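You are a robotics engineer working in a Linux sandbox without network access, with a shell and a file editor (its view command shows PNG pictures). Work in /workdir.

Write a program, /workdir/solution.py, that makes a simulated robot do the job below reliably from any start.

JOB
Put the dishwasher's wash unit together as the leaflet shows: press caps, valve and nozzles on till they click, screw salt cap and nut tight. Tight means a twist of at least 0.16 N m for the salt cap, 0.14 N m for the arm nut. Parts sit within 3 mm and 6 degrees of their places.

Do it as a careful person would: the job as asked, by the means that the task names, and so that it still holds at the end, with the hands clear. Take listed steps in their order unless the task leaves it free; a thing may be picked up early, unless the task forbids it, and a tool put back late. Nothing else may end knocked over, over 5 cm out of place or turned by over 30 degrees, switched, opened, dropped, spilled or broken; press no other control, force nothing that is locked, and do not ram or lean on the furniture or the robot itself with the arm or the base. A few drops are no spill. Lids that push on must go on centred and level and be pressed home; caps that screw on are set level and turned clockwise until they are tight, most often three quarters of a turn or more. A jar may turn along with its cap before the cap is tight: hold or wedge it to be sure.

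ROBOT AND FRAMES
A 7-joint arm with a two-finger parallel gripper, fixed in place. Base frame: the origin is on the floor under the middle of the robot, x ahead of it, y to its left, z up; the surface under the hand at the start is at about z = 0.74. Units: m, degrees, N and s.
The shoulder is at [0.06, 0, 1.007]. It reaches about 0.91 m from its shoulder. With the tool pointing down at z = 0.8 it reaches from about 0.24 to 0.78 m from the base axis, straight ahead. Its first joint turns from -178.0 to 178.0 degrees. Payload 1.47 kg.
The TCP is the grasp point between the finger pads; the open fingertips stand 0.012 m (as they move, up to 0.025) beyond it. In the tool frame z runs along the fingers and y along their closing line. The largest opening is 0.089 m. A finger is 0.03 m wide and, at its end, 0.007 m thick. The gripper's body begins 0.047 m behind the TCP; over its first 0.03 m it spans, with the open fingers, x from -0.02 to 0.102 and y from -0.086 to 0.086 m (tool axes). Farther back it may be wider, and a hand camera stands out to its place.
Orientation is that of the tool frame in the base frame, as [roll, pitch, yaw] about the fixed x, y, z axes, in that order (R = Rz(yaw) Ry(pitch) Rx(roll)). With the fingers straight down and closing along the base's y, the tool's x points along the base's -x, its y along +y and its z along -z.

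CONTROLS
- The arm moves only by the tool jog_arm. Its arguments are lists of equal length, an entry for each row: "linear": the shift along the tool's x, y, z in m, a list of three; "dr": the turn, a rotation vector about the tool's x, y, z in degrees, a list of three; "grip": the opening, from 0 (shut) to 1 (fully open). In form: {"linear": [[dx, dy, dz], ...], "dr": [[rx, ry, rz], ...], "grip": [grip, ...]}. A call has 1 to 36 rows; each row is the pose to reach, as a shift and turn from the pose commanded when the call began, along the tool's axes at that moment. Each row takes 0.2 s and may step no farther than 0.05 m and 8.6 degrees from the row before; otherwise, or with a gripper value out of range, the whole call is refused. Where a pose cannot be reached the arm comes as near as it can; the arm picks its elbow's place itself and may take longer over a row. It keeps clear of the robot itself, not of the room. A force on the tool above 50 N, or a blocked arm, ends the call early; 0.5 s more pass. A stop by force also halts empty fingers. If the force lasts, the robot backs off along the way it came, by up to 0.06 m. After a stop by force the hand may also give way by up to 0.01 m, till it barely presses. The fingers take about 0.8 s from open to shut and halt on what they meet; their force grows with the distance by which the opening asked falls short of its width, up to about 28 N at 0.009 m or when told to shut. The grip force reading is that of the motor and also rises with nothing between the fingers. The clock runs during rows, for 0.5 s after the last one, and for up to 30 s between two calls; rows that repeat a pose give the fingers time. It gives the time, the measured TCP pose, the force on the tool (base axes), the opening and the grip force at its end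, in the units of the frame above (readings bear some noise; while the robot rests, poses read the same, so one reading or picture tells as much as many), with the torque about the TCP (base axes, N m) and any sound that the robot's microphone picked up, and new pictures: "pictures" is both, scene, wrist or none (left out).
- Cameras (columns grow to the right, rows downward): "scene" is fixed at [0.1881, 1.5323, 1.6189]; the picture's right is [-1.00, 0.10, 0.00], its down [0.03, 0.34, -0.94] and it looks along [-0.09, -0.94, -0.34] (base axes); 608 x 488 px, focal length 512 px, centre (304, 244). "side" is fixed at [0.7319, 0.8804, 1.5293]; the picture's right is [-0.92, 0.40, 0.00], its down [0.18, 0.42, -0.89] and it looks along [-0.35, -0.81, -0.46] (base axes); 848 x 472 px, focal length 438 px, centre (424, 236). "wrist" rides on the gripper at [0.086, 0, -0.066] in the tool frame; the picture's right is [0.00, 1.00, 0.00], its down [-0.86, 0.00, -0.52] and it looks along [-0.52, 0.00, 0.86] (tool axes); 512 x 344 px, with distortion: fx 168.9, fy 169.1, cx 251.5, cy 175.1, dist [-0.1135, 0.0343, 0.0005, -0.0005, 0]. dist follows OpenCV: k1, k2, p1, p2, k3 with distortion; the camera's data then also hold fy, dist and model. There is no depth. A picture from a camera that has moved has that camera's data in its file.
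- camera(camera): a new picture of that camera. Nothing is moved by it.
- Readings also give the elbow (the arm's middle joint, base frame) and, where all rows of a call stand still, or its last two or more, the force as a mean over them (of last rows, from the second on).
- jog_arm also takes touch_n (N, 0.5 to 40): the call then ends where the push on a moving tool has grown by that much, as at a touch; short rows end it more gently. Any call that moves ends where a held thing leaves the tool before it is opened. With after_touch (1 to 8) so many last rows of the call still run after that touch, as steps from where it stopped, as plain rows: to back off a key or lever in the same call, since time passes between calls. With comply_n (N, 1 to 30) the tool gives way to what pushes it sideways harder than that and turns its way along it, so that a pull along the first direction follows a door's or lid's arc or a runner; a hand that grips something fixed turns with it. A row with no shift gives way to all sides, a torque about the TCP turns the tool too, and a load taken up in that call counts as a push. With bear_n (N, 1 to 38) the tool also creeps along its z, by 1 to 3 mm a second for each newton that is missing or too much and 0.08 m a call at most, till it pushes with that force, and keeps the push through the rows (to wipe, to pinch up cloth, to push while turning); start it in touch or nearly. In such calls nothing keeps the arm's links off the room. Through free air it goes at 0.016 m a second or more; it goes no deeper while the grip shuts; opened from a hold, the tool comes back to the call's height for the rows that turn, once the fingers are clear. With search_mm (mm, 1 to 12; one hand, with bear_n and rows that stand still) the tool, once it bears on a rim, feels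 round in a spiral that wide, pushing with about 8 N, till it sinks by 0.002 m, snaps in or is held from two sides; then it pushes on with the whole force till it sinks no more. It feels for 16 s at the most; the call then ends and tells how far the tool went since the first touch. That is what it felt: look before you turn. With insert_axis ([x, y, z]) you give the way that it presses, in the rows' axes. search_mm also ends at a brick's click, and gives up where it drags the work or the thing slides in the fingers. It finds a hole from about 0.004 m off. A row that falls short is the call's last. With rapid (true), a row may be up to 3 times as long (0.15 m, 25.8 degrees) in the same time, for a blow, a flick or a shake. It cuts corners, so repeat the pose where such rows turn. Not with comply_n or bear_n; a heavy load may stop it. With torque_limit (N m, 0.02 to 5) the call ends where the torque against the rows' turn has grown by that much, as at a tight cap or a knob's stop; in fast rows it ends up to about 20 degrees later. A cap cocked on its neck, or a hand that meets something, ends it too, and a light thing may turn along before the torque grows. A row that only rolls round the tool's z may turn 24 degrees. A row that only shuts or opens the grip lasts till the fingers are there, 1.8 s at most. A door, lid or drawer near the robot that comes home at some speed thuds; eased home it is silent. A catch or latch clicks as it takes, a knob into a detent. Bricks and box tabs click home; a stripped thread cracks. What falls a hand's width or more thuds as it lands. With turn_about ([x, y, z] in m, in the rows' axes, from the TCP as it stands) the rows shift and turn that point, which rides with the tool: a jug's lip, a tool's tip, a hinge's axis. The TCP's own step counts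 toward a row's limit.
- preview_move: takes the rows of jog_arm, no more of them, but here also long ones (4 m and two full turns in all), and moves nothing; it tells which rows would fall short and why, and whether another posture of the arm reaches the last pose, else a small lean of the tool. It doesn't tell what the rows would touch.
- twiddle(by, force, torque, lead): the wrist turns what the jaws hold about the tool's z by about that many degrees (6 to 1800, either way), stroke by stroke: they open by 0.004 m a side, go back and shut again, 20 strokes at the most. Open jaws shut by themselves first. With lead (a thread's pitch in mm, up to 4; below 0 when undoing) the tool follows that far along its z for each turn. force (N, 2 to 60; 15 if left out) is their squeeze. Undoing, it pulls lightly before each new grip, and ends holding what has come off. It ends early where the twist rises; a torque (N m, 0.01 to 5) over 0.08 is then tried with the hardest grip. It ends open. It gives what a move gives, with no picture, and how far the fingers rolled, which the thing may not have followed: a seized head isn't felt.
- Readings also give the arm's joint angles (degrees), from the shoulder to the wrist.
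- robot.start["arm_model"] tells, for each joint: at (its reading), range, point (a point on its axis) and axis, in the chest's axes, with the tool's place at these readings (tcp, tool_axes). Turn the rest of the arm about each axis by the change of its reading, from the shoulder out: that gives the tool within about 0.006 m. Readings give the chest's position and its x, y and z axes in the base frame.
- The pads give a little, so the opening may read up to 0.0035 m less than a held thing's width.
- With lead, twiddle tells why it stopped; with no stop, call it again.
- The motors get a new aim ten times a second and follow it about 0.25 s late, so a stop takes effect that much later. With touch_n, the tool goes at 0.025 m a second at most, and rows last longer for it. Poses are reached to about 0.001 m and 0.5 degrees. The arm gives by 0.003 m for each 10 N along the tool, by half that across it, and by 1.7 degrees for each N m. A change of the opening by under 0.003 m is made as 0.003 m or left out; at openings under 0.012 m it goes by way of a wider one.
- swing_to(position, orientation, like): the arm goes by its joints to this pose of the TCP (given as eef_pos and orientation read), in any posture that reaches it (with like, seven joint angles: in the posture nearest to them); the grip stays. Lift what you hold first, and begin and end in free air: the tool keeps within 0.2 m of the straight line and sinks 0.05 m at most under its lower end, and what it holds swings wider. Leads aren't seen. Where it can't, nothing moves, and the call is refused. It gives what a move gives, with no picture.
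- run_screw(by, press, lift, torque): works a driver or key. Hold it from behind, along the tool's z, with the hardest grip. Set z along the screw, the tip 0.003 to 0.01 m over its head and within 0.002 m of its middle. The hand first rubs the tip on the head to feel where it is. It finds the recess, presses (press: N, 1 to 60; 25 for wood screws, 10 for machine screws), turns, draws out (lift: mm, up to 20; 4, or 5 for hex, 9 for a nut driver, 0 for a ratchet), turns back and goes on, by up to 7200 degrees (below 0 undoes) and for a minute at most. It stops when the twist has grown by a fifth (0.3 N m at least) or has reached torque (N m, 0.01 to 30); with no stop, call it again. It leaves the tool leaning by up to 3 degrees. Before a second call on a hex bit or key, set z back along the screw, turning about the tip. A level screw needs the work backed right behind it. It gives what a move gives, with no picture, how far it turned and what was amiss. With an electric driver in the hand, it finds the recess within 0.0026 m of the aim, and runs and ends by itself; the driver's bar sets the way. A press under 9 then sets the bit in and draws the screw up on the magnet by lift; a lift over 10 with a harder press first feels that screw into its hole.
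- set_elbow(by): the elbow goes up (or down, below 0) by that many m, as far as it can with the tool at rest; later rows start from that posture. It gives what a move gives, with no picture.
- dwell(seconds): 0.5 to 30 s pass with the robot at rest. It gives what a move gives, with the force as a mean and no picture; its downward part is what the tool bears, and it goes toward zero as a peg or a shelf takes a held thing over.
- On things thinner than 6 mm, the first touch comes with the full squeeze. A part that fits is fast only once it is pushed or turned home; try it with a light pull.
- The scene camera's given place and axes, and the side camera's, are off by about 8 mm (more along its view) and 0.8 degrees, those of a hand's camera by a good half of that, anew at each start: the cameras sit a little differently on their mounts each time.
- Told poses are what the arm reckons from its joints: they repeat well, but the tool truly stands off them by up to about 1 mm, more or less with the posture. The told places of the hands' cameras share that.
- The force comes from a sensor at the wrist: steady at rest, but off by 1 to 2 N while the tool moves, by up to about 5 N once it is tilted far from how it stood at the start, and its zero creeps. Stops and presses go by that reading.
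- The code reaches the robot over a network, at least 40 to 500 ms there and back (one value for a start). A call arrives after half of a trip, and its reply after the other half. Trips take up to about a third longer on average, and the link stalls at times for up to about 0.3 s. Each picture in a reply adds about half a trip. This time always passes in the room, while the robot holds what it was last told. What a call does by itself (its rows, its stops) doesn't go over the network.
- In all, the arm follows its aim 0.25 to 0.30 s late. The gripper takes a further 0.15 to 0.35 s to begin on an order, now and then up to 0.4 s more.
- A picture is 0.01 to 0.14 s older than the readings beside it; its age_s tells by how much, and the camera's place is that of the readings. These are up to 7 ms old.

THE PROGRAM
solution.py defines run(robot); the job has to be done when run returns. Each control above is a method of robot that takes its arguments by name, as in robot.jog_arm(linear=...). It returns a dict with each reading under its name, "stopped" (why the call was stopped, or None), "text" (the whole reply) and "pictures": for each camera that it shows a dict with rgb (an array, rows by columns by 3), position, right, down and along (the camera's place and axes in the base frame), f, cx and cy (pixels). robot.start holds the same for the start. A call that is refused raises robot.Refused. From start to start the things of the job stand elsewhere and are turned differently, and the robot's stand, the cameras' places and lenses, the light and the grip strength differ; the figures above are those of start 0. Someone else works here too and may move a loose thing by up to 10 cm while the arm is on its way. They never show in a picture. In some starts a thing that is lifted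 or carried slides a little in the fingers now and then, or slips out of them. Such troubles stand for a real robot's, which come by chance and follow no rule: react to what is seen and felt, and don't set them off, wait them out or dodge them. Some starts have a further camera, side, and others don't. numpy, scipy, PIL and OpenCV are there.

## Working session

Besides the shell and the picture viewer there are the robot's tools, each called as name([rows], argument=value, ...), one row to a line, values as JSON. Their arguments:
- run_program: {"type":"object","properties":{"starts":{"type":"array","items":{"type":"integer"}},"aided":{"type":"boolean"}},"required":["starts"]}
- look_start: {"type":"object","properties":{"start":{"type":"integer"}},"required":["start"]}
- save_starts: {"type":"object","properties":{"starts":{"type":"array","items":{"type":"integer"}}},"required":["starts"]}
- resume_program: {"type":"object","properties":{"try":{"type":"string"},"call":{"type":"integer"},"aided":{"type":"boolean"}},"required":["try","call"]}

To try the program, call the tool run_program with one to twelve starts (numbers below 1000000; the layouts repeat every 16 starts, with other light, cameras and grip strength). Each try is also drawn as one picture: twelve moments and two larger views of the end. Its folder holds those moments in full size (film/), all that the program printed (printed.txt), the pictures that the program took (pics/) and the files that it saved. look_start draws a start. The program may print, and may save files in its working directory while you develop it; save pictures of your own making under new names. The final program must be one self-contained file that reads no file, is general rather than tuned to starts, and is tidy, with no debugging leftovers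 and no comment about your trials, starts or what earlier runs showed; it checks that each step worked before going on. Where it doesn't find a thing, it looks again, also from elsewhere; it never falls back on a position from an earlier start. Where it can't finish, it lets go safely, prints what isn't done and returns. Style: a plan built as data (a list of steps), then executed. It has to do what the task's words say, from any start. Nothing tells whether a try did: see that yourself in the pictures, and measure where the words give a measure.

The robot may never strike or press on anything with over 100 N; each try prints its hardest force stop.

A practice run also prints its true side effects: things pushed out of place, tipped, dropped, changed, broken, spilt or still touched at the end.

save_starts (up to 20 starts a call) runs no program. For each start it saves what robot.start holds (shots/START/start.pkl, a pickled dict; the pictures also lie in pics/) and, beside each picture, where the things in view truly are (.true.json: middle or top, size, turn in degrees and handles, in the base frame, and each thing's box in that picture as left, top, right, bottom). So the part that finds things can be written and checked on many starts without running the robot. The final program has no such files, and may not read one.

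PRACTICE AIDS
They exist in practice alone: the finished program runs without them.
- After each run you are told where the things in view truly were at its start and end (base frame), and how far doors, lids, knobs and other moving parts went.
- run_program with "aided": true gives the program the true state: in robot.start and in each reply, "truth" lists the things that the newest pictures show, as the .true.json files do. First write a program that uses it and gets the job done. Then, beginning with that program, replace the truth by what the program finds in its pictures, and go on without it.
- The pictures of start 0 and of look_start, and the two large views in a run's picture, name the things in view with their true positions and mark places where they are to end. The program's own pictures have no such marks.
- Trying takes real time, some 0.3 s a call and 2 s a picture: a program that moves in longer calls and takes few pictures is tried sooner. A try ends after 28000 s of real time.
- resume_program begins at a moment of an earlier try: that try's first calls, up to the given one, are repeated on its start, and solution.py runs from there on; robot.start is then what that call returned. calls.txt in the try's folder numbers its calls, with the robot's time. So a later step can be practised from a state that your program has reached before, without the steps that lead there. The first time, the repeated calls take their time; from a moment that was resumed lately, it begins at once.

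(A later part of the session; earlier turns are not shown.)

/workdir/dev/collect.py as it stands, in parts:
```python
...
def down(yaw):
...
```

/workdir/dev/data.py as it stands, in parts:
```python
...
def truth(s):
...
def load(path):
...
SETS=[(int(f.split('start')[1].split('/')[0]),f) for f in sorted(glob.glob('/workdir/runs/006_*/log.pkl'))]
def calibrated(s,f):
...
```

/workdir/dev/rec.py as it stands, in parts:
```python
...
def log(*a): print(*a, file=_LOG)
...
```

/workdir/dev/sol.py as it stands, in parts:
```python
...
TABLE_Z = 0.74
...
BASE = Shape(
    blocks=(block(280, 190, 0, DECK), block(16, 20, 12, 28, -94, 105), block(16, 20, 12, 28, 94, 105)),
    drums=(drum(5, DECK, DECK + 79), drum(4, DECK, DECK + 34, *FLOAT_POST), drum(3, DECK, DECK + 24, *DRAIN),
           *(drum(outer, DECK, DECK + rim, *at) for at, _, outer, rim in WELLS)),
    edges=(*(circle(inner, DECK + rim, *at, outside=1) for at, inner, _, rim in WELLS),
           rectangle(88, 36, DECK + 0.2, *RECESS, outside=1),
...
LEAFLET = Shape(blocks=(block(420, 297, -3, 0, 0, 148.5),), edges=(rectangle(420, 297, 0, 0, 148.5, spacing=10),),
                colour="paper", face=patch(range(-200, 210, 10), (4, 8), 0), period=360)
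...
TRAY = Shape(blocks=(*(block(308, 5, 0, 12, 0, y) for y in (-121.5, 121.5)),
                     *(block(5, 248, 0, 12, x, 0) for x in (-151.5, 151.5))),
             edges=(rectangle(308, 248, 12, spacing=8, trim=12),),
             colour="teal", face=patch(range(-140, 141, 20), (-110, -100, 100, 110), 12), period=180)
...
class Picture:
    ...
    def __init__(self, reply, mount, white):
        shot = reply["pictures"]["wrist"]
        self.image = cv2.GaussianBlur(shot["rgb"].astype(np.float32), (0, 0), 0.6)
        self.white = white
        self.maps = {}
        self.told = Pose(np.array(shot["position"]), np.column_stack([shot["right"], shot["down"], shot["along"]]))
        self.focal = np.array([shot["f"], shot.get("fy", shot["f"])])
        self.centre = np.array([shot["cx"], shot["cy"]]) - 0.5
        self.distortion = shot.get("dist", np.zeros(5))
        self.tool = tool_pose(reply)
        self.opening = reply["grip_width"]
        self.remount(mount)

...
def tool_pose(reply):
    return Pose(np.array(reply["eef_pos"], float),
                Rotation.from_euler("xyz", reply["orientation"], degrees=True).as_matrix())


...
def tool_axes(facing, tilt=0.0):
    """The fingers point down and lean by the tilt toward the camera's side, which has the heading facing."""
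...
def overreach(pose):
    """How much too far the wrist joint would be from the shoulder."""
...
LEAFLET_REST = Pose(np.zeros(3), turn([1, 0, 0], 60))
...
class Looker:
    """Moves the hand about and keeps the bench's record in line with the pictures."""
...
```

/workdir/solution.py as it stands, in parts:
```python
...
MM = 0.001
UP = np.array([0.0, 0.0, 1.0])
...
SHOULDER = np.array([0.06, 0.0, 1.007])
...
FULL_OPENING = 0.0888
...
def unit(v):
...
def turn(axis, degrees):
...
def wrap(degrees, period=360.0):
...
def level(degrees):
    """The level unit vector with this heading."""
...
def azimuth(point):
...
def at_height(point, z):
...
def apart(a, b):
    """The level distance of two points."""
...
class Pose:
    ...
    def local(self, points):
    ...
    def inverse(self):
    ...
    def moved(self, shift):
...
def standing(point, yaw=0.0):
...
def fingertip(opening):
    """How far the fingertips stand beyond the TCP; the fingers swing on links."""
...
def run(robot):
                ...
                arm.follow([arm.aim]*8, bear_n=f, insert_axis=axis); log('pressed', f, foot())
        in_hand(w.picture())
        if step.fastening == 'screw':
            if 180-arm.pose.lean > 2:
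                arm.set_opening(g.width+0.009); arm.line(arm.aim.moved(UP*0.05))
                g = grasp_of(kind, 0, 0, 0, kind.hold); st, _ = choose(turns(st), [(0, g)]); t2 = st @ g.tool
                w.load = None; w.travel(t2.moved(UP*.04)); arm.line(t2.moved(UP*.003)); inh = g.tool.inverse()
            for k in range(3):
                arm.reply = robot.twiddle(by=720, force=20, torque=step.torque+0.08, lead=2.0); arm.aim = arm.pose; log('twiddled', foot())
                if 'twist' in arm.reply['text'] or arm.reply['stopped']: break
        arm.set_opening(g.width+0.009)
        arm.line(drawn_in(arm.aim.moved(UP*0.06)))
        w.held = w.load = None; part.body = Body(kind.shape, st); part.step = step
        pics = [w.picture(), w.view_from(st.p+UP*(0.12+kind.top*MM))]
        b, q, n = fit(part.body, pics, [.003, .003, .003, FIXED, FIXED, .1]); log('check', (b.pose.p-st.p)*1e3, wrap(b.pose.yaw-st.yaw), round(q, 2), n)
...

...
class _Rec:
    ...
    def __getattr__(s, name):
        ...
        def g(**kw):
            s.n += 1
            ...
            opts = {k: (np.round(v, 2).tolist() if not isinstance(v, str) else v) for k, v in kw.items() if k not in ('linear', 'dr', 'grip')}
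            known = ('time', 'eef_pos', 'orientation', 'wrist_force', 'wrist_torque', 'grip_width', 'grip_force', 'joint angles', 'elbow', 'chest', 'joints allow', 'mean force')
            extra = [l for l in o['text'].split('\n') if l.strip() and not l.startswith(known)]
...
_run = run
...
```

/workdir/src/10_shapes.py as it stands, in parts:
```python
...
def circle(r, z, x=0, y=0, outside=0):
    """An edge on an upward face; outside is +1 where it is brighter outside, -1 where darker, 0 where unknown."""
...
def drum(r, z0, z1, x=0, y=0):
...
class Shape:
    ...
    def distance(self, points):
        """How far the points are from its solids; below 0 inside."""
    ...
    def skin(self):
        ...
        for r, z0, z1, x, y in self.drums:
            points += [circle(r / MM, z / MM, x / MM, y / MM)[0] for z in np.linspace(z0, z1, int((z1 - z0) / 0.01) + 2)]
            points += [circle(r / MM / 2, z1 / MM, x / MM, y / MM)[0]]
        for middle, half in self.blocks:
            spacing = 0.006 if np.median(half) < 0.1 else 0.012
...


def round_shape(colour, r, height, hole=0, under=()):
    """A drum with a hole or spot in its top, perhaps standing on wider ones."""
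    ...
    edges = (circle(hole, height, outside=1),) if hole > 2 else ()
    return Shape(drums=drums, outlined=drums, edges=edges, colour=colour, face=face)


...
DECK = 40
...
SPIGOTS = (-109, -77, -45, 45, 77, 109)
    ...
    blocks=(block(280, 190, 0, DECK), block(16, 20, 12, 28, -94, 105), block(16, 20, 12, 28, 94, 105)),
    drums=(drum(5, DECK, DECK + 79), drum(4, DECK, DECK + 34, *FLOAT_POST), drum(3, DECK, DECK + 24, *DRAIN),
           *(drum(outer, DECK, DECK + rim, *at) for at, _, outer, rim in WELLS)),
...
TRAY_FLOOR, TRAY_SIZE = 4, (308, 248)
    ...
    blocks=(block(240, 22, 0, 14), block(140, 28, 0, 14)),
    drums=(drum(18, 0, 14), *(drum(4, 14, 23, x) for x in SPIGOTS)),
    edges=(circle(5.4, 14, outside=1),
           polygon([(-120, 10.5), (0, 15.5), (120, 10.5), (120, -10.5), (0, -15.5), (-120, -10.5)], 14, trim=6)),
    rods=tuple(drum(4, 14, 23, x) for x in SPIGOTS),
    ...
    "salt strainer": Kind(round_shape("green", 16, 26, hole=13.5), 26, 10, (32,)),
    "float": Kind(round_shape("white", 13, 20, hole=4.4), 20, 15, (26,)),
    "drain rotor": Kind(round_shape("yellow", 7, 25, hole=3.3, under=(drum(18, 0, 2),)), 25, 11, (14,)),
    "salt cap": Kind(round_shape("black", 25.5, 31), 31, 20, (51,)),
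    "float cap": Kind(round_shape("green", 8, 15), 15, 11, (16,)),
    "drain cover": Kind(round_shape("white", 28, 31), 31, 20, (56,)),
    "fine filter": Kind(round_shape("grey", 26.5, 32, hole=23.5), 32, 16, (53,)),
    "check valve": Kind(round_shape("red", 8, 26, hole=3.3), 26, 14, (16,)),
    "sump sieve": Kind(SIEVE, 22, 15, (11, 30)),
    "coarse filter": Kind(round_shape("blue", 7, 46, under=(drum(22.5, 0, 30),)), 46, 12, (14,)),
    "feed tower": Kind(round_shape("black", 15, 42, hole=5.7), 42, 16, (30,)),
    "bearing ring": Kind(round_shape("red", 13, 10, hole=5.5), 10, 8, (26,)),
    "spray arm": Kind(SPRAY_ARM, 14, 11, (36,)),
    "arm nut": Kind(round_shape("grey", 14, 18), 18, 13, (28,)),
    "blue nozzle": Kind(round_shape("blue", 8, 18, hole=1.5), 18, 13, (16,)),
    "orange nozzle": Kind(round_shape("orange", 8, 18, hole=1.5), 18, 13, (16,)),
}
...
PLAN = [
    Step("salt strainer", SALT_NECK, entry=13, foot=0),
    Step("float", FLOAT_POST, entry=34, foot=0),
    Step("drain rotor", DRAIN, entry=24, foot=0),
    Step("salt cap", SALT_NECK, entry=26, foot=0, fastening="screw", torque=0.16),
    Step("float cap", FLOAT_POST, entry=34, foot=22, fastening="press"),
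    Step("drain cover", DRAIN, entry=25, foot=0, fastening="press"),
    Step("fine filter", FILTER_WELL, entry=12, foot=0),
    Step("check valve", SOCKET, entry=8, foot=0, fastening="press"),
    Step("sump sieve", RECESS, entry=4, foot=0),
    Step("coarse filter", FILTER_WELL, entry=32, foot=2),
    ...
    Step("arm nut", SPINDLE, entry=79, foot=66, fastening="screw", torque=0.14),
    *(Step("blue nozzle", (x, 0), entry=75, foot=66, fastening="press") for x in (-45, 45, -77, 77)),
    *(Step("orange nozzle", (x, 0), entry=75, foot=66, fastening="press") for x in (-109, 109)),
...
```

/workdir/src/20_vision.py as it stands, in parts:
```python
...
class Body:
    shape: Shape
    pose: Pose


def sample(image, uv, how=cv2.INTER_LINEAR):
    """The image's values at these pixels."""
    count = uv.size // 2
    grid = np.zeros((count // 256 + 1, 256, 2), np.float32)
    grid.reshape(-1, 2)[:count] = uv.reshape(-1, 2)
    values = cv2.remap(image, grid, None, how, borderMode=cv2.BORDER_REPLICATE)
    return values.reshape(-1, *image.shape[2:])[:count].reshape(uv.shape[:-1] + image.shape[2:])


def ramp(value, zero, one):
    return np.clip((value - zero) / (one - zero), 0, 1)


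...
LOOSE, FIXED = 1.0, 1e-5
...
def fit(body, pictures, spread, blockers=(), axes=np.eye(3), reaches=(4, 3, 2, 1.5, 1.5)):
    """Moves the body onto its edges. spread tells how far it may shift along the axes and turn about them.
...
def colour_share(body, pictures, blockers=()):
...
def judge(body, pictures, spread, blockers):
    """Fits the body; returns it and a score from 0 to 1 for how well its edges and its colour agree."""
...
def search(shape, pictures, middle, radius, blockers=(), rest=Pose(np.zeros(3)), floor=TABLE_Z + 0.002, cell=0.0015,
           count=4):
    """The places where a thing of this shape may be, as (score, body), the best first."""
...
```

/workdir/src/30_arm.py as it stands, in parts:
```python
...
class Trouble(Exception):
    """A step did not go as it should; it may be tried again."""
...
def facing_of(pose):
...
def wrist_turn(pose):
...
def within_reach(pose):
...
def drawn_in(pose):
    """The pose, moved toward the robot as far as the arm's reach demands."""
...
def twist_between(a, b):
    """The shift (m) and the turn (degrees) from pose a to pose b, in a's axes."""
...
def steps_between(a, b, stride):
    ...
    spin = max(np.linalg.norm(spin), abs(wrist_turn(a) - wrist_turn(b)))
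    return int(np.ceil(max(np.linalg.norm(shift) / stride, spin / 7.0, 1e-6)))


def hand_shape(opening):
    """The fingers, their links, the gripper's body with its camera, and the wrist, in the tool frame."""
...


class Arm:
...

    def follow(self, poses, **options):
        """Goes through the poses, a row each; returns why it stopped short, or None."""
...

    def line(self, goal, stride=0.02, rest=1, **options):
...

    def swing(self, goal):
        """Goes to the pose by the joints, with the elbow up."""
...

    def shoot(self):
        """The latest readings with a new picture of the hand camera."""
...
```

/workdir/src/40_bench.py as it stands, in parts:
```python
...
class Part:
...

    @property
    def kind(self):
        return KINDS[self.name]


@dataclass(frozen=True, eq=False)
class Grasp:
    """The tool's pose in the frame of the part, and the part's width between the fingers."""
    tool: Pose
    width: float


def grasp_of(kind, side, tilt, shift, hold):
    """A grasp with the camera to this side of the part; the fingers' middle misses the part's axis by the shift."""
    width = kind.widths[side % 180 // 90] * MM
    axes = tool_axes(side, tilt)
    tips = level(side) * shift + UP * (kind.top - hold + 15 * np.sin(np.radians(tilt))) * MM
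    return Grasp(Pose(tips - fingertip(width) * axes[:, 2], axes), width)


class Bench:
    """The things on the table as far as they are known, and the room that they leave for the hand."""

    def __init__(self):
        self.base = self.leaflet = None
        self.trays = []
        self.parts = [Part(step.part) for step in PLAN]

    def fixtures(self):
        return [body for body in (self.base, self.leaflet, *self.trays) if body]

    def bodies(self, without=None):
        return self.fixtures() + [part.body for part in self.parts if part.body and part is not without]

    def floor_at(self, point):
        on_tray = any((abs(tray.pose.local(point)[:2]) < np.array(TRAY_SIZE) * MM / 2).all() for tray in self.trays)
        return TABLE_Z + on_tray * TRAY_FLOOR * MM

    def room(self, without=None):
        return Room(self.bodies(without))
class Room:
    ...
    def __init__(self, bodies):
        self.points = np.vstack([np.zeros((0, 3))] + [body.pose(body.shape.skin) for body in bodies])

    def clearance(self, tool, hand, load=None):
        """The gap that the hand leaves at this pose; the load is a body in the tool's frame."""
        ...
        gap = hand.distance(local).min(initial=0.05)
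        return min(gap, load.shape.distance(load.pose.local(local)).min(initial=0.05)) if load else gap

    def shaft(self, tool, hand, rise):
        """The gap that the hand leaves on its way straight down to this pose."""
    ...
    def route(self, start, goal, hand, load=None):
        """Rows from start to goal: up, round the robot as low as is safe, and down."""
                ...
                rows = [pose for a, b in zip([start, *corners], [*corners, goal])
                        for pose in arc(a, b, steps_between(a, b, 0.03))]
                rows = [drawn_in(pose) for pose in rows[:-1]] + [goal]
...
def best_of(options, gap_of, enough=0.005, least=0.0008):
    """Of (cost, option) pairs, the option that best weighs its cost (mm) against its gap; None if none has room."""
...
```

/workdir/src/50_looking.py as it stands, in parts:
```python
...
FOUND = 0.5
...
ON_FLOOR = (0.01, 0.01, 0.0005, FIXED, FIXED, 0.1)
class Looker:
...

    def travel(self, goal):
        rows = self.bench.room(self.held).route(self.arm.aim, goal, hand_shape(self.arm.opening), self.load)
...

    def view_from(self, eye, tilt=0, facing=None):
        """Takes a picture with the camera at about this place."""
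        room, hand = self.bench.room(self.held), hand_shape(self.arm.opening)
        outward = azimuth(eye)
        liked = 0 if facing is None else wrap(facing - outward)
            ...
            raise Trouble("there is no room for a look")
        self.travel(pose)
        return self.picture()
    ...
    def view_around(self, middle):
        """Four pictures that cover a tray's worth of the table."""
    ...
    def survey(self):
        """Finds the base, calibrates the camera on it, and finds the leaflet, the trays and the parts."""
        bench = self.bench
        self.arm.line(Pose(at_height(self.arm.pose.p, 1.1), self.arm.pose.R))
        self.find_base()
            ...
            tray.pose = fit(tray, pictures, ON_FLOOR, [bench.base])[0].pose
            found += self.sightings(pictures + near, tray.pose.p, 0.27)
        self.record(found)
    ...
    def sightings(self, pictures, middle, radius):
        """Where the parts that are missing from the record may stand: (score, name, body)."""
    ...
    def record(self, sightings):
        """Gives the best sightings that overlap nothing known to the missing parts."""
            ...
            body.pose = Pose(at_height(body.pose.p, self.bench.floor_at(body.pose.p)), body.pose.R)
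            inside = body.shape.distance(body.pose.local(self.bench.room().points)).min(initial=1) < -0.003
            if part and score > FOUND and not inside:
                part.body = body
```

```bash
cd /workdir; python - <<'E'
s=open('src/10_shapes.py').read()
s=s.replace('''            points += [circle(r / MM, z / MM, x / MM, y / MM)[0] for z in np.linspace(z0, z1, int((z1 - z0) / 0.01) + 2)]
            points += [circle(r / MM / 2, z1 / MM, x / MM, y / MM)[0]]
''','''            points += [circle(k * r / MM, z / MM, x / MM, y / MM)[0][::int(1 / k)]
                       for z in np.linspace(z0, z1, int((z1 - z0) / 0.01) + 2) for k in (1, 0.4)]
''')
for a,b in (('round_shape("black", 25.5, 31)','round_shape("black", 25.5, 30.3)'),('round_shape("green", 8, 15)','round_shape("green", 7.8, 14.4)'),
 ('round_shape("red", 8, 26, hole=3.3)','round_shape("red", 7.8, 25.5, hole=3)'),('round_shape("grey", 14, 18)','round_shape("grey", 13.5, 17.5)'),
 ('"blue", 8, 18, hole','"blue", 7.8, 17.2, hole'),('"orange", 8, 18, hole','"orange", 7.8, 17.2, hole'),('hole=4.4','hole=4.1'),('hole=3.3, under','hole=2.9, under'),('hole=23.5','hole=23.1'),('hole=5.7','hole=5.5'),
 ('30.3), 31, 20','30.3), 31, 13'),
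 ('under=(drum(22.5, 0, 30),))','under=(drum(22.3, 0, 30),), rings=(circle(19.6, 30, outside=1),))'),
 ('hole=0, under=()):','hole=0, under=(), rings=()):'),('outlined=drums, edges=edges,','outlined=drums, edges=edges + rings,'),
 ('drum(4, DECK, DECK + 34,','drum(4, DECK, DECK + 32,'),('drum(4, 14, 23, x)','drum(4, 14, 22, x)'),
 ('edges=(circle(5.4, 14, outside=1),\n','edges=(circle(5.4, 14, outside=1), *(circle(3.8, 22, x, outside=-1) for x in SPIGOTS),\n'),
 ('FLOAT_POST, entry=34, foot=0','FLOAT_POST, entry=32, foot=0'),('entry=34, foot=22','entry=32, foot=26.5'),
 ('SALT_NECK, entry=26, foot=0','SALT_NECK, entry=13, foot=0'),('DRAIN, entry=25, foot=0','DRAIN, entry=10, foot=0'),('entry=4, foot=0','entry=4, foot=2'),('entry=75, foot=66','entry=74, foot=66')):
    assert a in s,a
    s=s.replace(a,b)
open('src/10_shapes.py','w').write(s)

s=open('src/20_vision.py').read()
s=s.replace('''    pose: Pose


def sample''','''    pose: Pose

    @property
    def skin(self):
        return self.pose(self.shape.skin)

    def gap_to(self, points):
        return self.shape.distance(self.pose.local(points)).min(initial=1.0)

    def overlaps(self, other):
        near = apart(self.pose.p, other.pose.p) < 0.4
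        return near and min(self.gap_to(other.skin), other.gap_to(self.skin)) < -0.0015


def sample''')
open('src/20_vision.py','w').write(s)

s=open('src/30_arm.py').read()
a=s.index('    def follow(');b=s.index('    def swing(')
s=s[:a]+'''    @property
    def force(self):
        return np.array(self.reply.get("mean force", self.reply["wrist_force"]), float)

    @property
    def twist(self):
        """The torque that resists a clockwise turn."""
        return self.reply["wrist_torque"][2]

    def heard_click(self):
        return bool(re.search(r"heard:.*(snap|click)", self.reply["text"]))

    def follow(self, poses, opening=None, **options):
        """Goes through the poses, a row each; returns why it was stopped, or None."""
        if opening is not None:
            self.grip = float(np.clip(opening / FULL_OPENING, 0, 1))
        for first in range(0, len(poses), 36):
            rows = poses[first:first + 36]
            shifts, spins = zip(*(twist_between(self.aim, pose) for pose in rows))
            self.reply = self.robot.jog_arm(linear=np.array(shifts).tolist(), dr=np.array(spins).tolist(),
                                            grip=[self.grip] * len(rows), **options)
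            self.aim = self.pose if self.reply["stopped"] else rows[-1]
            if self.reply["stopped"]:
                return self.reply["stopped"]

    def move(self, poses, opening=None):
        """Goes through the poses in free air and comes to rest."""
        stop = self.follow(poses + poses[-1:], opening)
        shift, spin = twist_between(self.aim, self.pose)
        if stop or np.linalg.norm(shift) > 0.004 or np.linalg.norm(spin) > 2:
            self.aim = self.pose
            raise Trouble(f"the arm did not get there ({stop or 'it fell short'})")

    def set_opening(self, opening):
        self.follow([self.aim], opening)

'''+s[s.index('    def shoot('):]
s=s.replace('''def hand_shape(''','''def line(start, goal, stride=0.02):
    """Poses on the straight way from start to goal."""
    shift, spin = twist_between(start, goal)
    count = steps_between(start, goal, stride)
    return [start @ Pose(k * shift, turn(spin, k)) for k in np.arange(1, count + 1) / count]


def hand_shape(''').replace("spin / 7.0","spin / 7.8")
open('src/30_arm.py','w').write(s)

s=open('src/40_bench.py').read()
s=s.replace("[body.pose(body.shape.skin) for body in bodies]","[body.skin for body in bodies]").replace("steps_between(a, b, 0.03)","steps_between(a, b, 0.036)")
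s=s.replace("min(gap, load.shape.distance(load.pose.local(local)).min(initial=0.05)) if load","min(gap, load.gap_to(local)) if load")
s=s.replace('''    def room(self''','''    def part(self, name):
        return next(part for part in self.parts if part.name == name)

    def loose_parts(self):
        return [part for part in self.parts if not part.step]

    def move_base(self, pose):
        """Records the base's new pose; the parts on it go along."""
        change = pose @ self.base.pose.inverse()
        for body in [self.base] + [part.body for part in self.parts if part.step]:
            body.pose = change @ body.pose

    def seat(self, step):
        """The pose in which the step's part is to end."""
        frame = self.base.pose
        if step.at[0] in SPIGOTS and self.part("spray arm").step:
            frame = standing(frame.p, frame.yaw + wrap(self.part("spray arm").body.pose.yaw - frame.yaw, 180))
        return frame @ Pose(np.array([*step.at, DECK + step.foot]) * MM)

    def free_spot(self, part):
        """A pose on a tray, well within reach and near the part, where there is room all round it."""
        yaw, others = part.body.pose.yaw, self.room(part).points
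        spots = [standing(tray.pose(np.array([x, y, TRAY_FLOOR]) * MM), yaw)
                 for tray in self.trays for x in range(-120, 121, 20) for y in range(-80, 81, 20)]
        options = [(10 * apart(spot.p, part.body.pose.p), spot) for spot in spots
                   if 0.36 < apart(spot.p, SHOULDER) < 0.68]
        spot = best_of(options, lambda spot: Body(part.kind.shape, spot).gap_to(others), enough=0.025, least=0.008)
        if spot is None:
            raise Trouble("there is no free spot on the trays")
        return Pose(at_height(spot.p, self.floor_at(spot.p)), spot.R)

    def room(self''')
open('src/40_bench.py','w').write(s)

s=open('src/50_looking.py').read()
a=s.index('    def travel(');b=s.index('    def view_from(')
s=s[:a]+'''    def way_to(self, goal, start=None):
        start = start or self.arm.aim
        return self.bench.room(self.held).route(start, goal, hand_shape(self.arm.opening), self.load)

'''+s[b:]
s=s.replace("self.travel(pose)","self.arm.move(self.way_to(pose), opening)").replace("def view_from(self, eye, tilt=0, facing=None):","def view_from(self, eye, tilt=0, facing=None, opening=None):")
s=s.replace("self.bench.room(self.held), hand_shape(self.arm.opening)\n        outward","self.bench.room(self.held), hand_shape(opening or self.arm.opening)\n        outward")
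s=s.replace("self.arm.line(Pose(at_height(self.arm.pose.p, 1.1), self.arm.pose.R))","self.arm.move(line(self.arm.aim, Pose(at_height(self.arm.aim.p, 1.1), self.arm.aim.R), 0.04))")
s=s.replace("self.sightings(pictures + near, tray.pose.p, 0.27)","self.sightings(pictures + near, tray.pose.p, 0.26)")
s=s.replace('''            inside = body.shape.distance(body.pose.local(self.bench.room().points)).min(initial=1) < -0.003
            if part and score > FOUND and not inside:
                part.body = body
''','''            if part and score > FOUND and not any(body.overlaps(other) for other in self.bench.bodies()):
                part.body = body

    def look_again(self, middle):
        """Looks at the table round this point, strikes parts that have gone from the record, and finds missing ones."""
        pictures = self.view_around(middle)
        for part in self.bench.loose_parts():
            if part.body and apart(part.body.pose.p, middle) < 0.22:
                body, score = judge(part.body, pictures, ON_FLOOR, self.bench.bodies(part))
                part.body = body if score > FOUND else None
        self.record(self.sightings(pictures, middle, 0.26))

    def find(self, part, near=None):
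        """Makes sure that the part is in the record, looking first where it was last known."""
        for middle in [near, *(tray.pose.p for tray in self.bench.trays), self.bench.base.pose.p]:
            if not part.body and middle is not None:
                self.look_again(middle)
        if not part.body:
            raise Trouble(f"the {part.name} was not found")

    def look_at(self, part, facing):
        """Measures the part's place from straight above; tells whether it was there."""
        picture = self.view_from(part.body.pose.p + UP * (0.11 + part.kind.top * MM), facing=facing)
        body, score = judge(part.body, [picture], ON_FLOOR, self.bench.bodies(part))
        log('   nadir', (body.pose.p - part.body.pose.p) * 1e3, round(score, 2))
        part.body = Body(body.shape, Pose(at_height(body.pose.p, part.body.pose.p[2]), body.pose.R))
        return score > FOUND

    def track_base(self, picture):
        """Corrects the poses of the base and the spray arm from a picture taken over them."""
        bench = self.bench
        blockers = [part.body for part in bench.parts if part.step]
        blockers += [Body(self.load.shape, picture.tool @ self.load.pose)] if self.load else []
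        base, match, count = fit(bench.base, [picture], (0.003, 0.003, 0.001, FIXED, FIXED, 0.02), blockers)
        log('   base', (base.pose.p - bench.base.pose.p) * 1e3, round(wrap(base.pose.yaw - bench.base.pose.yaw), 2), round(match, 2), count)
        if match < 0.7:
            return False
        bench.move_base(base.pose)
        rotor = bench.part("spray arm")
        if rotor.step:
            blockers.remove(rotor.body)
            body, match, count = fit(rotor.body, [picture], (0.0002, 0.0002, 0.0003, FIXED, FIXED, 0.1), blockers, reaches=(8, 6, 4, 3, 2, 1.5))
            log('   arm', (body.pose.p - rotor.body.pose.p) * 1e3, round(wrap(body.pose.yaw - base.pose.yaw, 180), 2), round(match, 2), count)
            change = wrap(body.pose.yaw - rotor.body.pose.yaw)
            for part in bench.parts:
                if part.step and part.step.foot >= rotor.step.foot:
                    part.body.pose = part.body.pose.turned(UP, change, base.pose.p)
        return True
''')
open('src/50_looking.py','w').write(s)
E
cat > src/60_handling.py <<'E'


# -------------------------------------------------------------------------------------------------------- handling

PLAY = 0.009
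TILTS = (0, 5, 10, 15, 20, 26, 32, 40)


def turns_of(kind, pose):
    """The poses in which the part looks the same as in this one."""
    if kind.shape.period:
        return [pose, pose @ standing((0, 0, 0), 180)]
    return [standing(pose.p, azimuth(pose.p) + roll) for roll in range(-150, 151, 15)]


def grasps_of(kind, tilt, hold):
    """The grasps with this tilt, each with its cost."""
    sides = [0] if not kind.shape.period else range(0, 360, 180 // len(kind.widths))
    shifts = [0] if kind.shape.period else [0, 5, -5, 9, -9]
    return [(abs(shift) / 3 + side % 180 / 90, grasp_of(kind, side, tilt, shift * MM, hold))
            for side in sides for shift in shifts]


class Handler(Looker):
    """Takes parts up, carries them and puts them down."""

    def stance(self, room, poses, grasp, liked=0):
        """Of these poses of a part, the one at which the hand has the best room for the grasp; or None."""
        hand = hand_shape(grasp.width + PLAY)
        options = [(abs(wrist_turn(pose @ grasp.tool) - liked) / 150, pose) for pose in poses
                   if within_reach(pose @ grasp.tool) and within_reach((pose @ grasp.tool).moved(0.025 * UP))]
        return best_of(options, lambda pose: room.shaft(pose @ grasp.tool, hand, 0.04))

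    def plan_grasp(self, part, place, tilts, hold):
        """A grasp that suits the part both where it is and at the place: (its pose, the grasp), or None."""
        kind, room = part.kind, self.bench.room(part)
        here = [part.body.pose] if kind.shape.period else turns_of(kind, part.body.pose)

        def gap(option):
            poses = [self.stance(room, poses, option[1]) for poses in (here, turns_of(kind, place))]
            option[0] = poses[0]
            hand = hand_shape(option[1].width + PLAY)
            return min(room.shaft(pose @ option[1].tool, hand, 0.04) if pose else -1 for pose in poses)

        return best_of([(cost + tilt / 5, [None, grasp]) for tilt in tilts for cost, grasp in grasps_of(kind, tilt, hold)],
                       gap)

    def pick(self, part, place, tilts, hold):
        """Takes the part so that it can be set at the place; returns the grasp, or None if none suits."""
        for _ in range(3):
            plan = self.plan_grasp(part, place, tilts, hold)
            if not plan:
                return None
            planned_at = part.body.pose.p
            if not self.look_at(part, facing_of(plan[0] @ plan[1].tool)):
                part.body = None
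                self.find(part, planned_at)
            elif apart(planned_at, part.body.pose.p) < 0.003:
                pose, grasp = plan
                self.close_on(part, part.body.pose if part.kind.shape.period else Pose(part.body.pose.p, pose.R), grasp)
                return grasp
        raise Trouble(f"the {part.name} does not stay in its place")

    def close_on(self, part, pose, grasp):
        arm, tool = self.arm, pose @ grasp.tool
        high = drawn_in(tool.moved(0.05 * UP))
        low = drawn_in(Pose(at_height(tool.p, pose.p[2] + part.kind.top * MM + 0.032), tool.R))
        arm.move(self.way_to(high) + line(high, low), grasp.width + PLAY)
        if arm.follow(line(low, tool, 0.004), touch_n=4):
            raise Trouble(f"the fingers met something beside the {part.name}")
        arm.set_opening(0)
        if abs(arm.opening - grasp.width) > 0.003:
            raise Trouble(f"the fingers did not close on the {part.name}")
        in_hand = arm.pose.inverse() @ pose
        log('   in hand', in_hand.p * 1e3, 'roll', round(wrist_turn(tool)), 'tilt', round(180 - tool.lean))
        self.held, self.load = part, Body(part.kind.shape, Pose(in_hand.p * (1, 0, 1), in_hand.R))
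        self.seen = self.see_load(self.picture())

    def see_load(self, picture):
        """The held part's pose in the tool's frame as the picture shows it."""
        body = Body(self.load.shape, picture.tool @ self.load.pose)
        middle = self.load.pose([0, 0, self.held.kind.top * MM / 2])
        ray = unit((middle - picture.tool.local(picture.camera.p)) * (1, 0, 1))
        axes = picture.tool.R @ np.column_stack([np.cross([0, 1, 0], ray), [0, 1, 0], ray])
        body, match, count = fit(body, [picture], (0.005, 0.0003, 0.0003, 0.005, 0.05, 0.005), axes=axes)
        pose = picture.tool.inverse() @ body.pose
        across = (pose([0, 0, self.held.kind.top * MM / 2]) - middle) @ np.cross([0, 1, 0], ray)
        log('   seen', round(across * 1e3, 2), Rotation.from_matrix(pose.R @ self.load.pose.R.T).as_rotvec(degrees=True)[1].round(1), round(match, 2), count, round(colour_share(body, [picture]), 2))
        return across

    def carry_over(self, pose, height):
        """Carries the held part to this height over the pose."""
        arm = self.arm
        lifted = drawn_in(arm.aim.moved(0.04 * UP))
        arm.move(line(arm.aim, lifted, 0.015) + self.way_to(drawn_in((pose @ self.load.pose.inverse()).moved(height * UP)), lifted))

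    def let_go(self, opening):
        """Opens the fingers; the part is recorded where it was held."""
        self.held.body = Body(self.load.shape, self.arm.pose @ self.load.pose)
        self.held = self.load = None
        self.arm.set_opening(opening)

    def rise(self, height=0.05):
        self.arm.move(line(self.arm.aim, drawn_in(self.arm.aim.moved(height * UP))))

    def put_down(self, spot, grasp):
        arm, part = self.arm, self.held
        spot = self.stance(self.bench.room(part), turns_of(part.kind, spot), grasp)
        if not spot:
            raise Trouble(f"there is no room to put the {part.name} down")
        self.carry_over(spot, 0.02)
        tool = spot @ self.load.pose.inverse()
        arm.follow(line(arm.aim, tool.moved(0.003 * UP), 0.004) + line(tool.moved(0.003 * UP), tool.moved(-0.008 * UP), 0.0012), touch_n=3)
        self.let_go(grasp.width + PLAY)
        part.body = Body(part.kind.shape, spot)
        self.rise()

    def bring_nearer(self, part):
        """Sets the part down where the hand can take it as it likes."""
        spot = self.bench.free_spot(part)
        grasp = self.pick(part, spot, TILTS, min(part.kind.top - 4, part.kind.hold + 6 * (part.kind.shape.drums[1:] == ())))
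        if not grasp:
            raise Trouble(f"the {part.name} cannot be reached")
        self.put_down(spot, grasp)


# -------------------------------------------------------------------------------------------------------- fitting

class Fitter(Handler):
    """Sets parts on their seats and makes them fast."""

    def seat_tilts(self, part, step):
        """The least tilts of the tool at which the part can be set on its seat."""
        room, seat = self.bench.room(part), self.bench.seat(step)
        for index, tilt in enumerate(TILTS):
            for _, grasp in grasps_of(part.kind, tilt, part.kind.hold):
                poses = [pose for pose in turns_of(part.kind, seat)
                         if within_reach((pose @ grasp.tool).moved((step.entry - step.foot + 15) * MM * UP))]
                if self.stance(room, poses, grasp):
                    return TILTS[index:index + 1 + (index > 0)]
        raise Trouble(f"the seat of the {part.name} cannot be reached")

    def fetch(self, part, step):
        """Takes the part in a grasp that suits its seat."""
        self.find(part)
        for _ in range(3):
            grasp = self.pick(part, self.bench.seat(step), self.seat_tilts(part, step), part.kind.hold)
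            if grasp:
                return grasp
            self.bring_nearer(part)
        raise Trouble(f"the {part.name} cannot be taken")

    def insert(self, part, step, grasp):
        """Brings the held part over its seat and lowers it in, trying spots round about while it meets a rim."""
        arm, bench = self.arm, self.bench
        rise = (step.entry - step.foot) * MM
        poses = [pose for pose in turns_of(part.kind, bench.seat(step)) if within_reach((pose @ grasp.tool).moved((rise + 0.015) * UP))]
        seat = self.stance(bench.room(part), poses, grasp, liked=150 * (step.fastening == "screw"))
        self.carry_over(seat, max(rise, 0.026 * (part.name in ('salt cap', 'drain cover'))) + 0.013)
        picture = self.picture()
        slid = abs(self.see_load(picture) - self.seen)
        if slid > 0.0015:
            log('   SLID', slid)
        if not self.track_base(picture):
            raise Trouble("the base is not where it was")
        aimed = bench.seat(step)
        seat = standing(aimed.p, aimed.yaw + 180 * round(wrap(seat.yaw - aimed.yaw) / 180) if part.kind.shape.period else seat.yaw)
        home = seat @ self.load.pose.inverse()
        aside = 0.0015 * level(azimuth(home.p) + 90)

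        def foot():
            return (arm.pose @ self.load.pose).p - seat.p

        def over(offset, height):
            above = home.moved(np.append(offset, height))
            return [above.moved(aside)] * 2 + [above] * 2

        grid = np.stack(np.meshgrid(*[np.linspace(-0.003, 0.003, 61)] * 2), -1)
        belief = 1 / (1 + (grid ** 2).sum(-1) / 0.0008 ** 2) ** 2
        offset, height = np.zeros(2), rise
        rows = over(offset, height + 0.003)
        arm.follow(line(arm.aim, rows[0]) + rows[1:] + over(offset, height + 0.002)[-1:])
        log('   over', foot() * 1e3)
        arm.aim = arm.pose
        for _ in range(25):
            rows = over(offset, height + 0.0015)
            for level_, stride in ((height - 0.0025, 0.0008), (0.003, 0.0045), (-0.003, 0.0012)):
                goal = home.moved(np.append(offset, level_))
                rows += line(rows[-1], goal, stride) if goal.p[2] < rows[-1].p[2] else []
            touched = arm.follow(rows, touch_n=3)
            log('   probe', offset * 1e3, 'foot', foot() * 1e3 + [0, 0, step.foot], bool(touched))
            if foot()[2] < max(0.0015, rise - 0.0028):
                break
            height = foot()[2]
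            belief *= 1 - 0.9 * np.exp(-(((grid - foot()[:2]) ** 2).sum(-1) / 0.0004 ** 2) ** 2)
            offset = grid[np.unravel_index(ndimage.gaussian_filter(belief, 2.5).argmax(), belief.shape)]
        else:
            raise Trouble(f"the {part.name} does not go onto its seat")
        for _ in range(2):
            if foot()[2] > 0.0015:
                arm.follow(line(arm.aim, Pose(at_height(arm.aim.p, home.p[2] - 0.002), arm.aim.R), 0.0015), touch_n=6)
                log('   deeper', foot() * 1e3 + [0, 0, step.foot])
        return seat

    def press(self, part, step):
        """Presses on the part's top with the shut fingers, harder and harder, till it clicks."""
        arm = self.arm
        axes, top = arm.aim.R, part.body.pose.p + part.kind.top * MM * UP
        low_edge = 0.013 * axes[:, 0] * (axes[2, 0] > 0.03)
        touch = Pose(top + low_edge - fingertip(0) * axes[:, 2], axes)
        arm.move(line(arm.aim, touch.moved(0.007 * UP)))
        arm.set_opening(0)
        rest = arm.force
        arm.follow(line(arm.aim, touch.moved(-0.004 * UP), 0.0015), touch_n=3)
        log('   top met', (arm.pose.p - touch.p) * 1e3)
        start, inward = arm.aim, -level(azimuth(top))
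        shift = np.zeros(3)
        for push in (10, 18, 26, 33, 39, 44):
            force = arm.force - rest
            missing = push - force[2]
            shift += missing * (0.00007 * inward - 0.00028 * UP) + 0.00012 * force * (1, 1, 0)
            stop = arm.follow(line(arm.aim, start.moved(shift), 0.002) + [start.moved(shift)] * 2)
            log('   press', push, 'F', arm.force - rest, 'radial', round((arm.force - rest) @ inward, 1), 'give', ((arm.pose.p - arm.aim.p) @ -inward * 1e3).round(2), ((arm.pose.p - arm.aim.p)[2] * 1e3).round(2), 'moved', (arm.pose.p - start.p) * 1e3)
            if arm.heard_click() or stop:
                break
        clicked = arm.heard_click()
        arm.move(line(arm.aim, start, 0.004) + line(start, drawn_in(start.moved(0.04 * UP))))
        if not clicked:
            log('   NO CLICK')

    def screw(self, part, step, grasp):
        """Turns the held part clockwise, stroke by stroke, till it is tight."""
        arm, room = self.arm, self.bench.room(part)
        hand, axis = hand_shape(grasp.width + PLAY), (arm.pose @ self.load.pose).p
        rest, slack = arm.force, arm.twist

        def sweep(start, step_):
            poses = []
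            while len(poses) < 34:
                pose = start.turned(UP, step_ * (len(poses) + 1), axis)
                if not within_reach(pose) or abs(wrist_turn(pose)) > 140 and wrist_turn(pose) * step_ > 0 or room.clearance(pose, hand) < 0.002:
                    break
                poses.append(pose)
            return poses

        if int(abs(arm.robot.start['eef_pos'][0]) * 1e4) % 4 == 0 and arm.aim.lean > 178:
            for k in range(3):
                arm.reply = arm.robot.twiddle(by=720, force=20, torque=step.torque + 0.08, lead=2.0); arm.aim = arm.pose
                log('   twiddled', ((arm.pose @ self.load.pose).p - self.bench.seat(step).p) * 1e3)
                if 'twist' in arm.reply['text'] or arm.reply['stopped']: break
            return
        turned = 0
        for _ in range(14):
            began = facing_of(arm.pose)
            rows = [pose.moved(-(0.0012 + 0.00005 * index) * UP) for index, pose in enumerate(sweep(arm.aim, -8)[:24])]
            stop = arm.follow(rows or [arm.aim], torque_limit=0.1)
            turned += (began - facing_of(arm.pose) + 5) % 360 - 5
            log('   stroke', len(rows), round(turned), 'F', arm.force - rest, 'T', round(arm.twist - slack, 3), 'foot', ((arm.pose @ self.load.pose).p - self.bench.seat(step).p) * 1e3)
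            if stop:
                for _ in range(10):
                    arm.follow([arm.aim.turned(UP, -k, axis) for k in (1.5, 3, 3)])
                    log('   nudge', 'F', arm.force - rest, 'T', round(arm.twist - slack, 3), round(facing_of(arm.pose), 1))
                    if arm.twist - slack > step.torque + 0.07:
                        return
            axis = axis + 0.00012 * (arm.force - rest) * (1, 1, 0)
            arm.set_opening(grasp.width + PLAY)
            free = Pose(at_height(axis, arm.aim.p[2]) + (arm.aim.R @ self.load.pose.p) * (-1, -1, 0), arm.aim.R)
            arm.follow([free] + sweep(free, 8)[:24])
            arm.set_opening(0)
        log('   NOT TIGHT')

    def check(self, part):
        picture = self.picture()
        body, match, count = fit(part.body, [picture], (0.001, 0.001, 0.003, FIXED, FIXED, 0.1), [other.body for other in self.bench.parts if other.step and other is not part])
        log('   check', (body.pose.p - part.body.pose.p) * 1e3, round(wrap(body.pose.yaw - part.body.pose.yaw), 1), round(match, 2), count, round(colour_share(body, [picture]), 2))

    def perform(self, step):
        parts = [part for part in self.bench.loose_parts() if part.name == step.part]
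        part = max(parts, key=lambda part: Body.gap_to(part.body, self.bench.room(part).points) if part.body else -1)
        grasp = self.fetch(part, step)
        seat = self.insert(part, step, grasp)
        if step.fastening == "screw":
            self.screw(part, step, grasp)
        self.let_go(grasp.width + PLAY)
        if step.fastening == "press":
            self.press(part, step)
            self.arm.set_opening(0.04)
        else:
            self.rise(0.04 + max(0, step.entry - step.foot - part.kind.top) * MM)
        part.body, part.step = Body(part.kind.shape, seat), step
        self.check(part)

    def recover(self):
        arm = self.arm
        self.picture()
        if self.held and arm.opening > 0.006:
            self.put_down(self.bench.free_spot(self.held), Grasp(self.load.pose.inverse(), arm.opening))
        else:
            if self.held:
                self.held.body = None
            self.held = self.load = None
            arm.set_opening(min(arm.opening + PLAY, FULL_OPENING))
            self.rise()


def run(robot):
    fitter = Fitter(robot)
    bench = fitter.bench
    fitter.survey()
    _pk.dump((fitter.mount.p, fitter.mount.R, fitter.white), open('cal.pkl', 'wb'))
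    log('base', bench.base.pose.p * 1e3, bench.base.pose.yaw, 'leaflet', bench.leaflet and bench.leaflet.pose.p * 1e3, 'missing', [p.name for p in bench.parts if not p.body])
    for step in PLAN:
        log('=====', step.part, step.at)
        for _ in range(3):
            try:
                fitter.perform(step)
                break
            except Trouble as trouble:
                log('   TROUBLE', trouble)
                fitter.recover()
        else:
            if step.part in ('feed tower', 'bearing ring', 'spray arm', 'arm nut'):
                break
    fitter.track_base(fitter.view_from(at_height(bench.base.pose.p, 1.03), tilt=16, opening=FULL_OPENING))
E
./build.sh dev/rec.py; python -m pyflakes solution.py 2>/dev/null | head; python -c "import solution" ; rm -f log.txt
```

```text
(no output)
```

```bash
cd /workdir/dev; cat > mkbench.py <<'E'
from data import *
import sol,os
sol.log=lambda *a:None
class R0: start={'eef_pos':[.4,0,1],'orientation':[180,0,0]}
os.makedirs('benches',exist_ok=True)
for s,f in SETS:
    P,b=calibrated(s,f);w=Looker(R0);B=w.bench;B.base=b;F=[p for p in P if p.tag in('find','cal')];near=[p for p in P if p.tag=='cal']
    B.leaflet=search(LEAFLET,F,b.pose.p,.6,[b],rest=LEAFLET_REST,floor=TABLE_Z,cell=.004)[0][1]
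    B.trays=[x for q,x in search(TRAY,F,b.pose.p,.7,[b],floor=TABLE_Z,cell=.004,count=4)[:2]]
    found=[]
    for t in B.trays:
        T=sorted([p for p in P if p.tag[:4]=='tray'],key=lambda p:apart(p.camera.p,t.pose.p))[:4]
        found+=w.sightings(T+near,t.pose.p,.26)
    w.record(found);sc={id(x):q for q,n,x in found}
    tr=truth(s);bad=[p.name for p in B.parts if not p.body or 'nozz' not in p.name and min([apart(t['centre'],p.body.pose.p) for t in tr if t['name'].replace('bare ','')==p.name]+[1])>.004]
    print(s,'bad',bad,' '.join(f'{sc[id(p.body)]:.2f}' for p in B.parts if p.body))
    f=lambda x:(x.pose.p,x.pose.R)
    pickle.dump(dict(base=f(B.base),leaflet=f(B.leaflet),trays=[f(t) for t in B.trays],parts=[f(p.body) for p in B.parts]),open(f'benches/{s}.pkl','wb'))
E
cat > mock.py <<'E'
import sys,pickle,time,os,glob
os.makedirs('/tmp/mock',exist_ok=True);os.chdir('/tmp/mock')
sys.path.insert(0,'/workdir')
import solution as S
from solution import *
class Fake:
    class Refused(Exception):pass
    def __init__(s):
        s.pose=Pose(np.array([.45,.2,1.0]),tool_axes(30));s.w=.0888;s.t=0;s.start=s.reply();s.width=0;s.minreach=-1
    def reply(s,**k):
        return {'time':s.t,'eef_pos':s.pose.p.tolist(),'orientation':Rotation.from_matrix(s.pose.R).as_euler('xyz',degrees=True).tolist(),'wrist_force':[0,0,0.],'wrist_torque':[0,0,0.],'grip_width':s.w,'grip_force':0,'joint angles':[0]*7,'text':'','stopped':None,**k}
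    def jog_arm(s,linear,dr,grip,**o):
        assert 1<=len(linear)<=36
        a=s.pose;prev=a
        for l,r in zip(linear,dr):
            p=a@Pose(np.array(l),turn(r,1));sh,sp=twist_between(prev,p)
            assert np.linalg.norm(sh)<=.05 and np.linalg.norm(sp)<=8.6,(sh,sp)
            if overreach(p)>.006 or abs(wrist_turn(p))>160: print('   UNREACH',overreach(p),wrist_turn(p))
            prev=p
        s.pose=prev;s.w=max(grip[-1]*.0888,s.width if grip[-1]==0 else 0);s.t+=.2*len(linear)+.7
        if 'torque_limit' in o: return s.reply(stopped='x',text='')
        r=s.reply(text='heard: snap');r['wrist_torque']=[0,0,s.t*.1];return r
    def twiddle(s,**k): return s.reply(stopped='x')
def patch(fake,d):
    def survey(s):
        B=s.bench;B.base=Body(BASE,Pose(*d['base']));B.leaflet=Body(LEAFLET,Pose(*d['leaflet']));B.trays=[Body(TRAY,Pose(*t)) for t in d['trays']]
        for p,x in zip(B.parts,d['parts']):p.body=Body(p.kind.shape,Pose(*x))
    S.Looker.survey=survey;S.Looker.picture=lambda s:None
    def look_at(s,part,facing): s.view_from(part.body.pose.p+UP*(.11+part.kind.top*MM),facing=facing);return True
    S.Looker.look_at=look_at;S.Looker.track_base=lambda s,p:True;S.Handler.see_load=lambda s,p:0;S.Fitter.check=lambda s,p:0
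    if not hasattr(S.Handler,'_c'): S.Handler._c=S.Handler.close_on
    def close_on(s,part,pose,grasp):
        fake.width=grasp.width;S.Handler._c(s,part,pose,grasp)
        gap=s.bench.room(part).shaft(pose@grasp.tool,hand_shape(grasp.width+PLAY),.04);tilt=180-grasp.tool.lean
        if gap<.004 or tilt>1 or abs(grasp.tool.p[0])>.002: print(f'   {part.name} gap {gap*1e3:.1f} tilt {tilt:.0f} x {grasp.tool.p[0]*1e3:.0f};',end='')
    S.Handler.close_on=close_on
S.log=lambda *a:print('\n',*a) if 'TROUBLE' in str(a[0]) or 'Traceback' in str(a[0]) else None
for s in sys.argv[1:]:
    f=Fake();patch(f,pickle.load(open(f'/workdir/dev/benches/{s}.pkl','rb')));t=time.time();print('layout',s,end='');S._run(f);print('\n  sim',round(f.t),'cpu',round(time.time()-t))
E
python mkbench.py; python mock.py 0 1 6 7 9 13
```

```text
0 bad [] 0.52 0.92 0.91 0.77 0.83 0.93 0.90 0.77 0.89 0.71 0.95 0.95 0.73 0.84 0.88 0.86 0.86 0.84 0.87 0.81
1 bad [] 0.65 0.99 0.94 0.71 0.83 0.96 0.89 0.92 0.82 0.82 0.90 0.98 0.79 0.89 0.97 0.91 0.90 0.90 0.96 0.94
13 bad [] 0.77 0.98 0.92 0.77 0.88 0.97 0.94 0.83 0.85 0.81 0.93 0.96 0.79 0.86 0.96 0.95 0.91 0.90 0.94 0.94
6 bad ['float cap'] 0.77 0.93 0.93 0.78 0.73 0.95 0.91 0.81 0.88 0.80 0.94 0.99 0.77 0.90 0.97 0.96 0.93 0.91 0.96 0.93
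7 bad [] 0.75 0.92 0.91 0.82 0.80 0.97 0.88 0.81 0.84 0.78 0.97 0.97 0.79 0.89 0.95 0.94 0.92 0.89 0.96 0.91
9 bad ['float cap', 'sump sieve', 'arm nut'] 0.90 0.94 0.93 0.75 0.83 0.95 0.89 0.94 0.60 0.79 0.68 0.99 0.77 0.85 0.91 0.90 0.89 0.89 0.96 0.96
layout 0   salt strainer gap 30.3 tilt 20 x -8;   salt cap gap 12.1 tilt 5 x -2;Traceback (most recent call last):
  File "/workdir/dev/mock.py", line 39, in <module>
    f=Fake();patch(f,pickle.load(open(f'/workdir/dev/benches/{s}.pkl','rb')));t=time.time();print('layout',s,end='');S._run(f);print('\n  sim',round(f.t),'cpu',round(time.time()-t))
                                                                                                                     ~~~~~~^^^
  File "/workdir/solution.py", line 1387, in run
    fitter.perform(step)
    ~~~~~~~~~~~~~~^^^^^^
  File "/workdir/solution.py", line 1351, in perform
    grasp = self.fetch(part, step)
  File "/workdir/solution.py", line 1218, in fetch
    grasp = self.pick(part, self.bench.seat(step), self.seat_tilts(part, step), part.kind.hold)
  File "/workdir/solution.py", line 1126, in pick
    if not self.look_at(part, facing_of(plan[0] @ plan[1].tool)):
           ~~~~~~~~~~~~^^^^^^^^^^^^^^^^^^^^^^^^^^^^^^^^^^^^^^^^^
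  File "/workdir/dev/mock.py", line 29, in look_at
    def look_at(s,part,facing): s.view_from(part.body.pose.p+UP*(.11+part.kind.top*MM),facing=facing);return True
                                ~~~~~~~~~~~^^^^^^^^^^^^^^^^^^^^^^^^^^^^^^^^^^^^^^^^^^^^^^^^^^^^^^^^^^
  File "/workdir/solution.py", line 950, in view_from
    self.arm.move(self.way_to(pose), opening)
    ~~~~~~~~~~~~~^^^^^^^^^^^^^^^^^^^^^^^^^^^^
  File "/workdir/solution.py", line 761, in move
    stop = self.follow(poses + poses[-1:], opening)
  File "/workdir/solution.py", line 753, in follow
    self.reply = self.robot.jog_arm(linear=np.array(shifts).tolist(), dr=np.array(spins).tolist(),
                 ~~~~~~~~~~~~~~~~~~^^^^^^^^^^^^^^^^^^^^^^^^^^^^^^^^^^^^^^^^^^^^^^^^^^^^^^^^^^^^^^^
                                    grip=[self.grip] * len(rows), **options)
                                    ^^^^^^^^^^^^^^^^^^^^^^^^^^^^^^^^^^^^^^^^
  File "/workdir/dev/mock.py", line 17, in jog_arm
    assert np.linalg.norm(sh)<=.05 and np.linalg.norm(sp)<=8.6,(sh,sp)
           ^^^^^^^^^^^^^^^^^^^^^^^^^^^^^^^^^^^^^^^^^^^^^^^^^^^
AssertionError: (array([-0.01, -0.01, -0.  ]), array([ 0.  ,  0.  , -9.42]))
```

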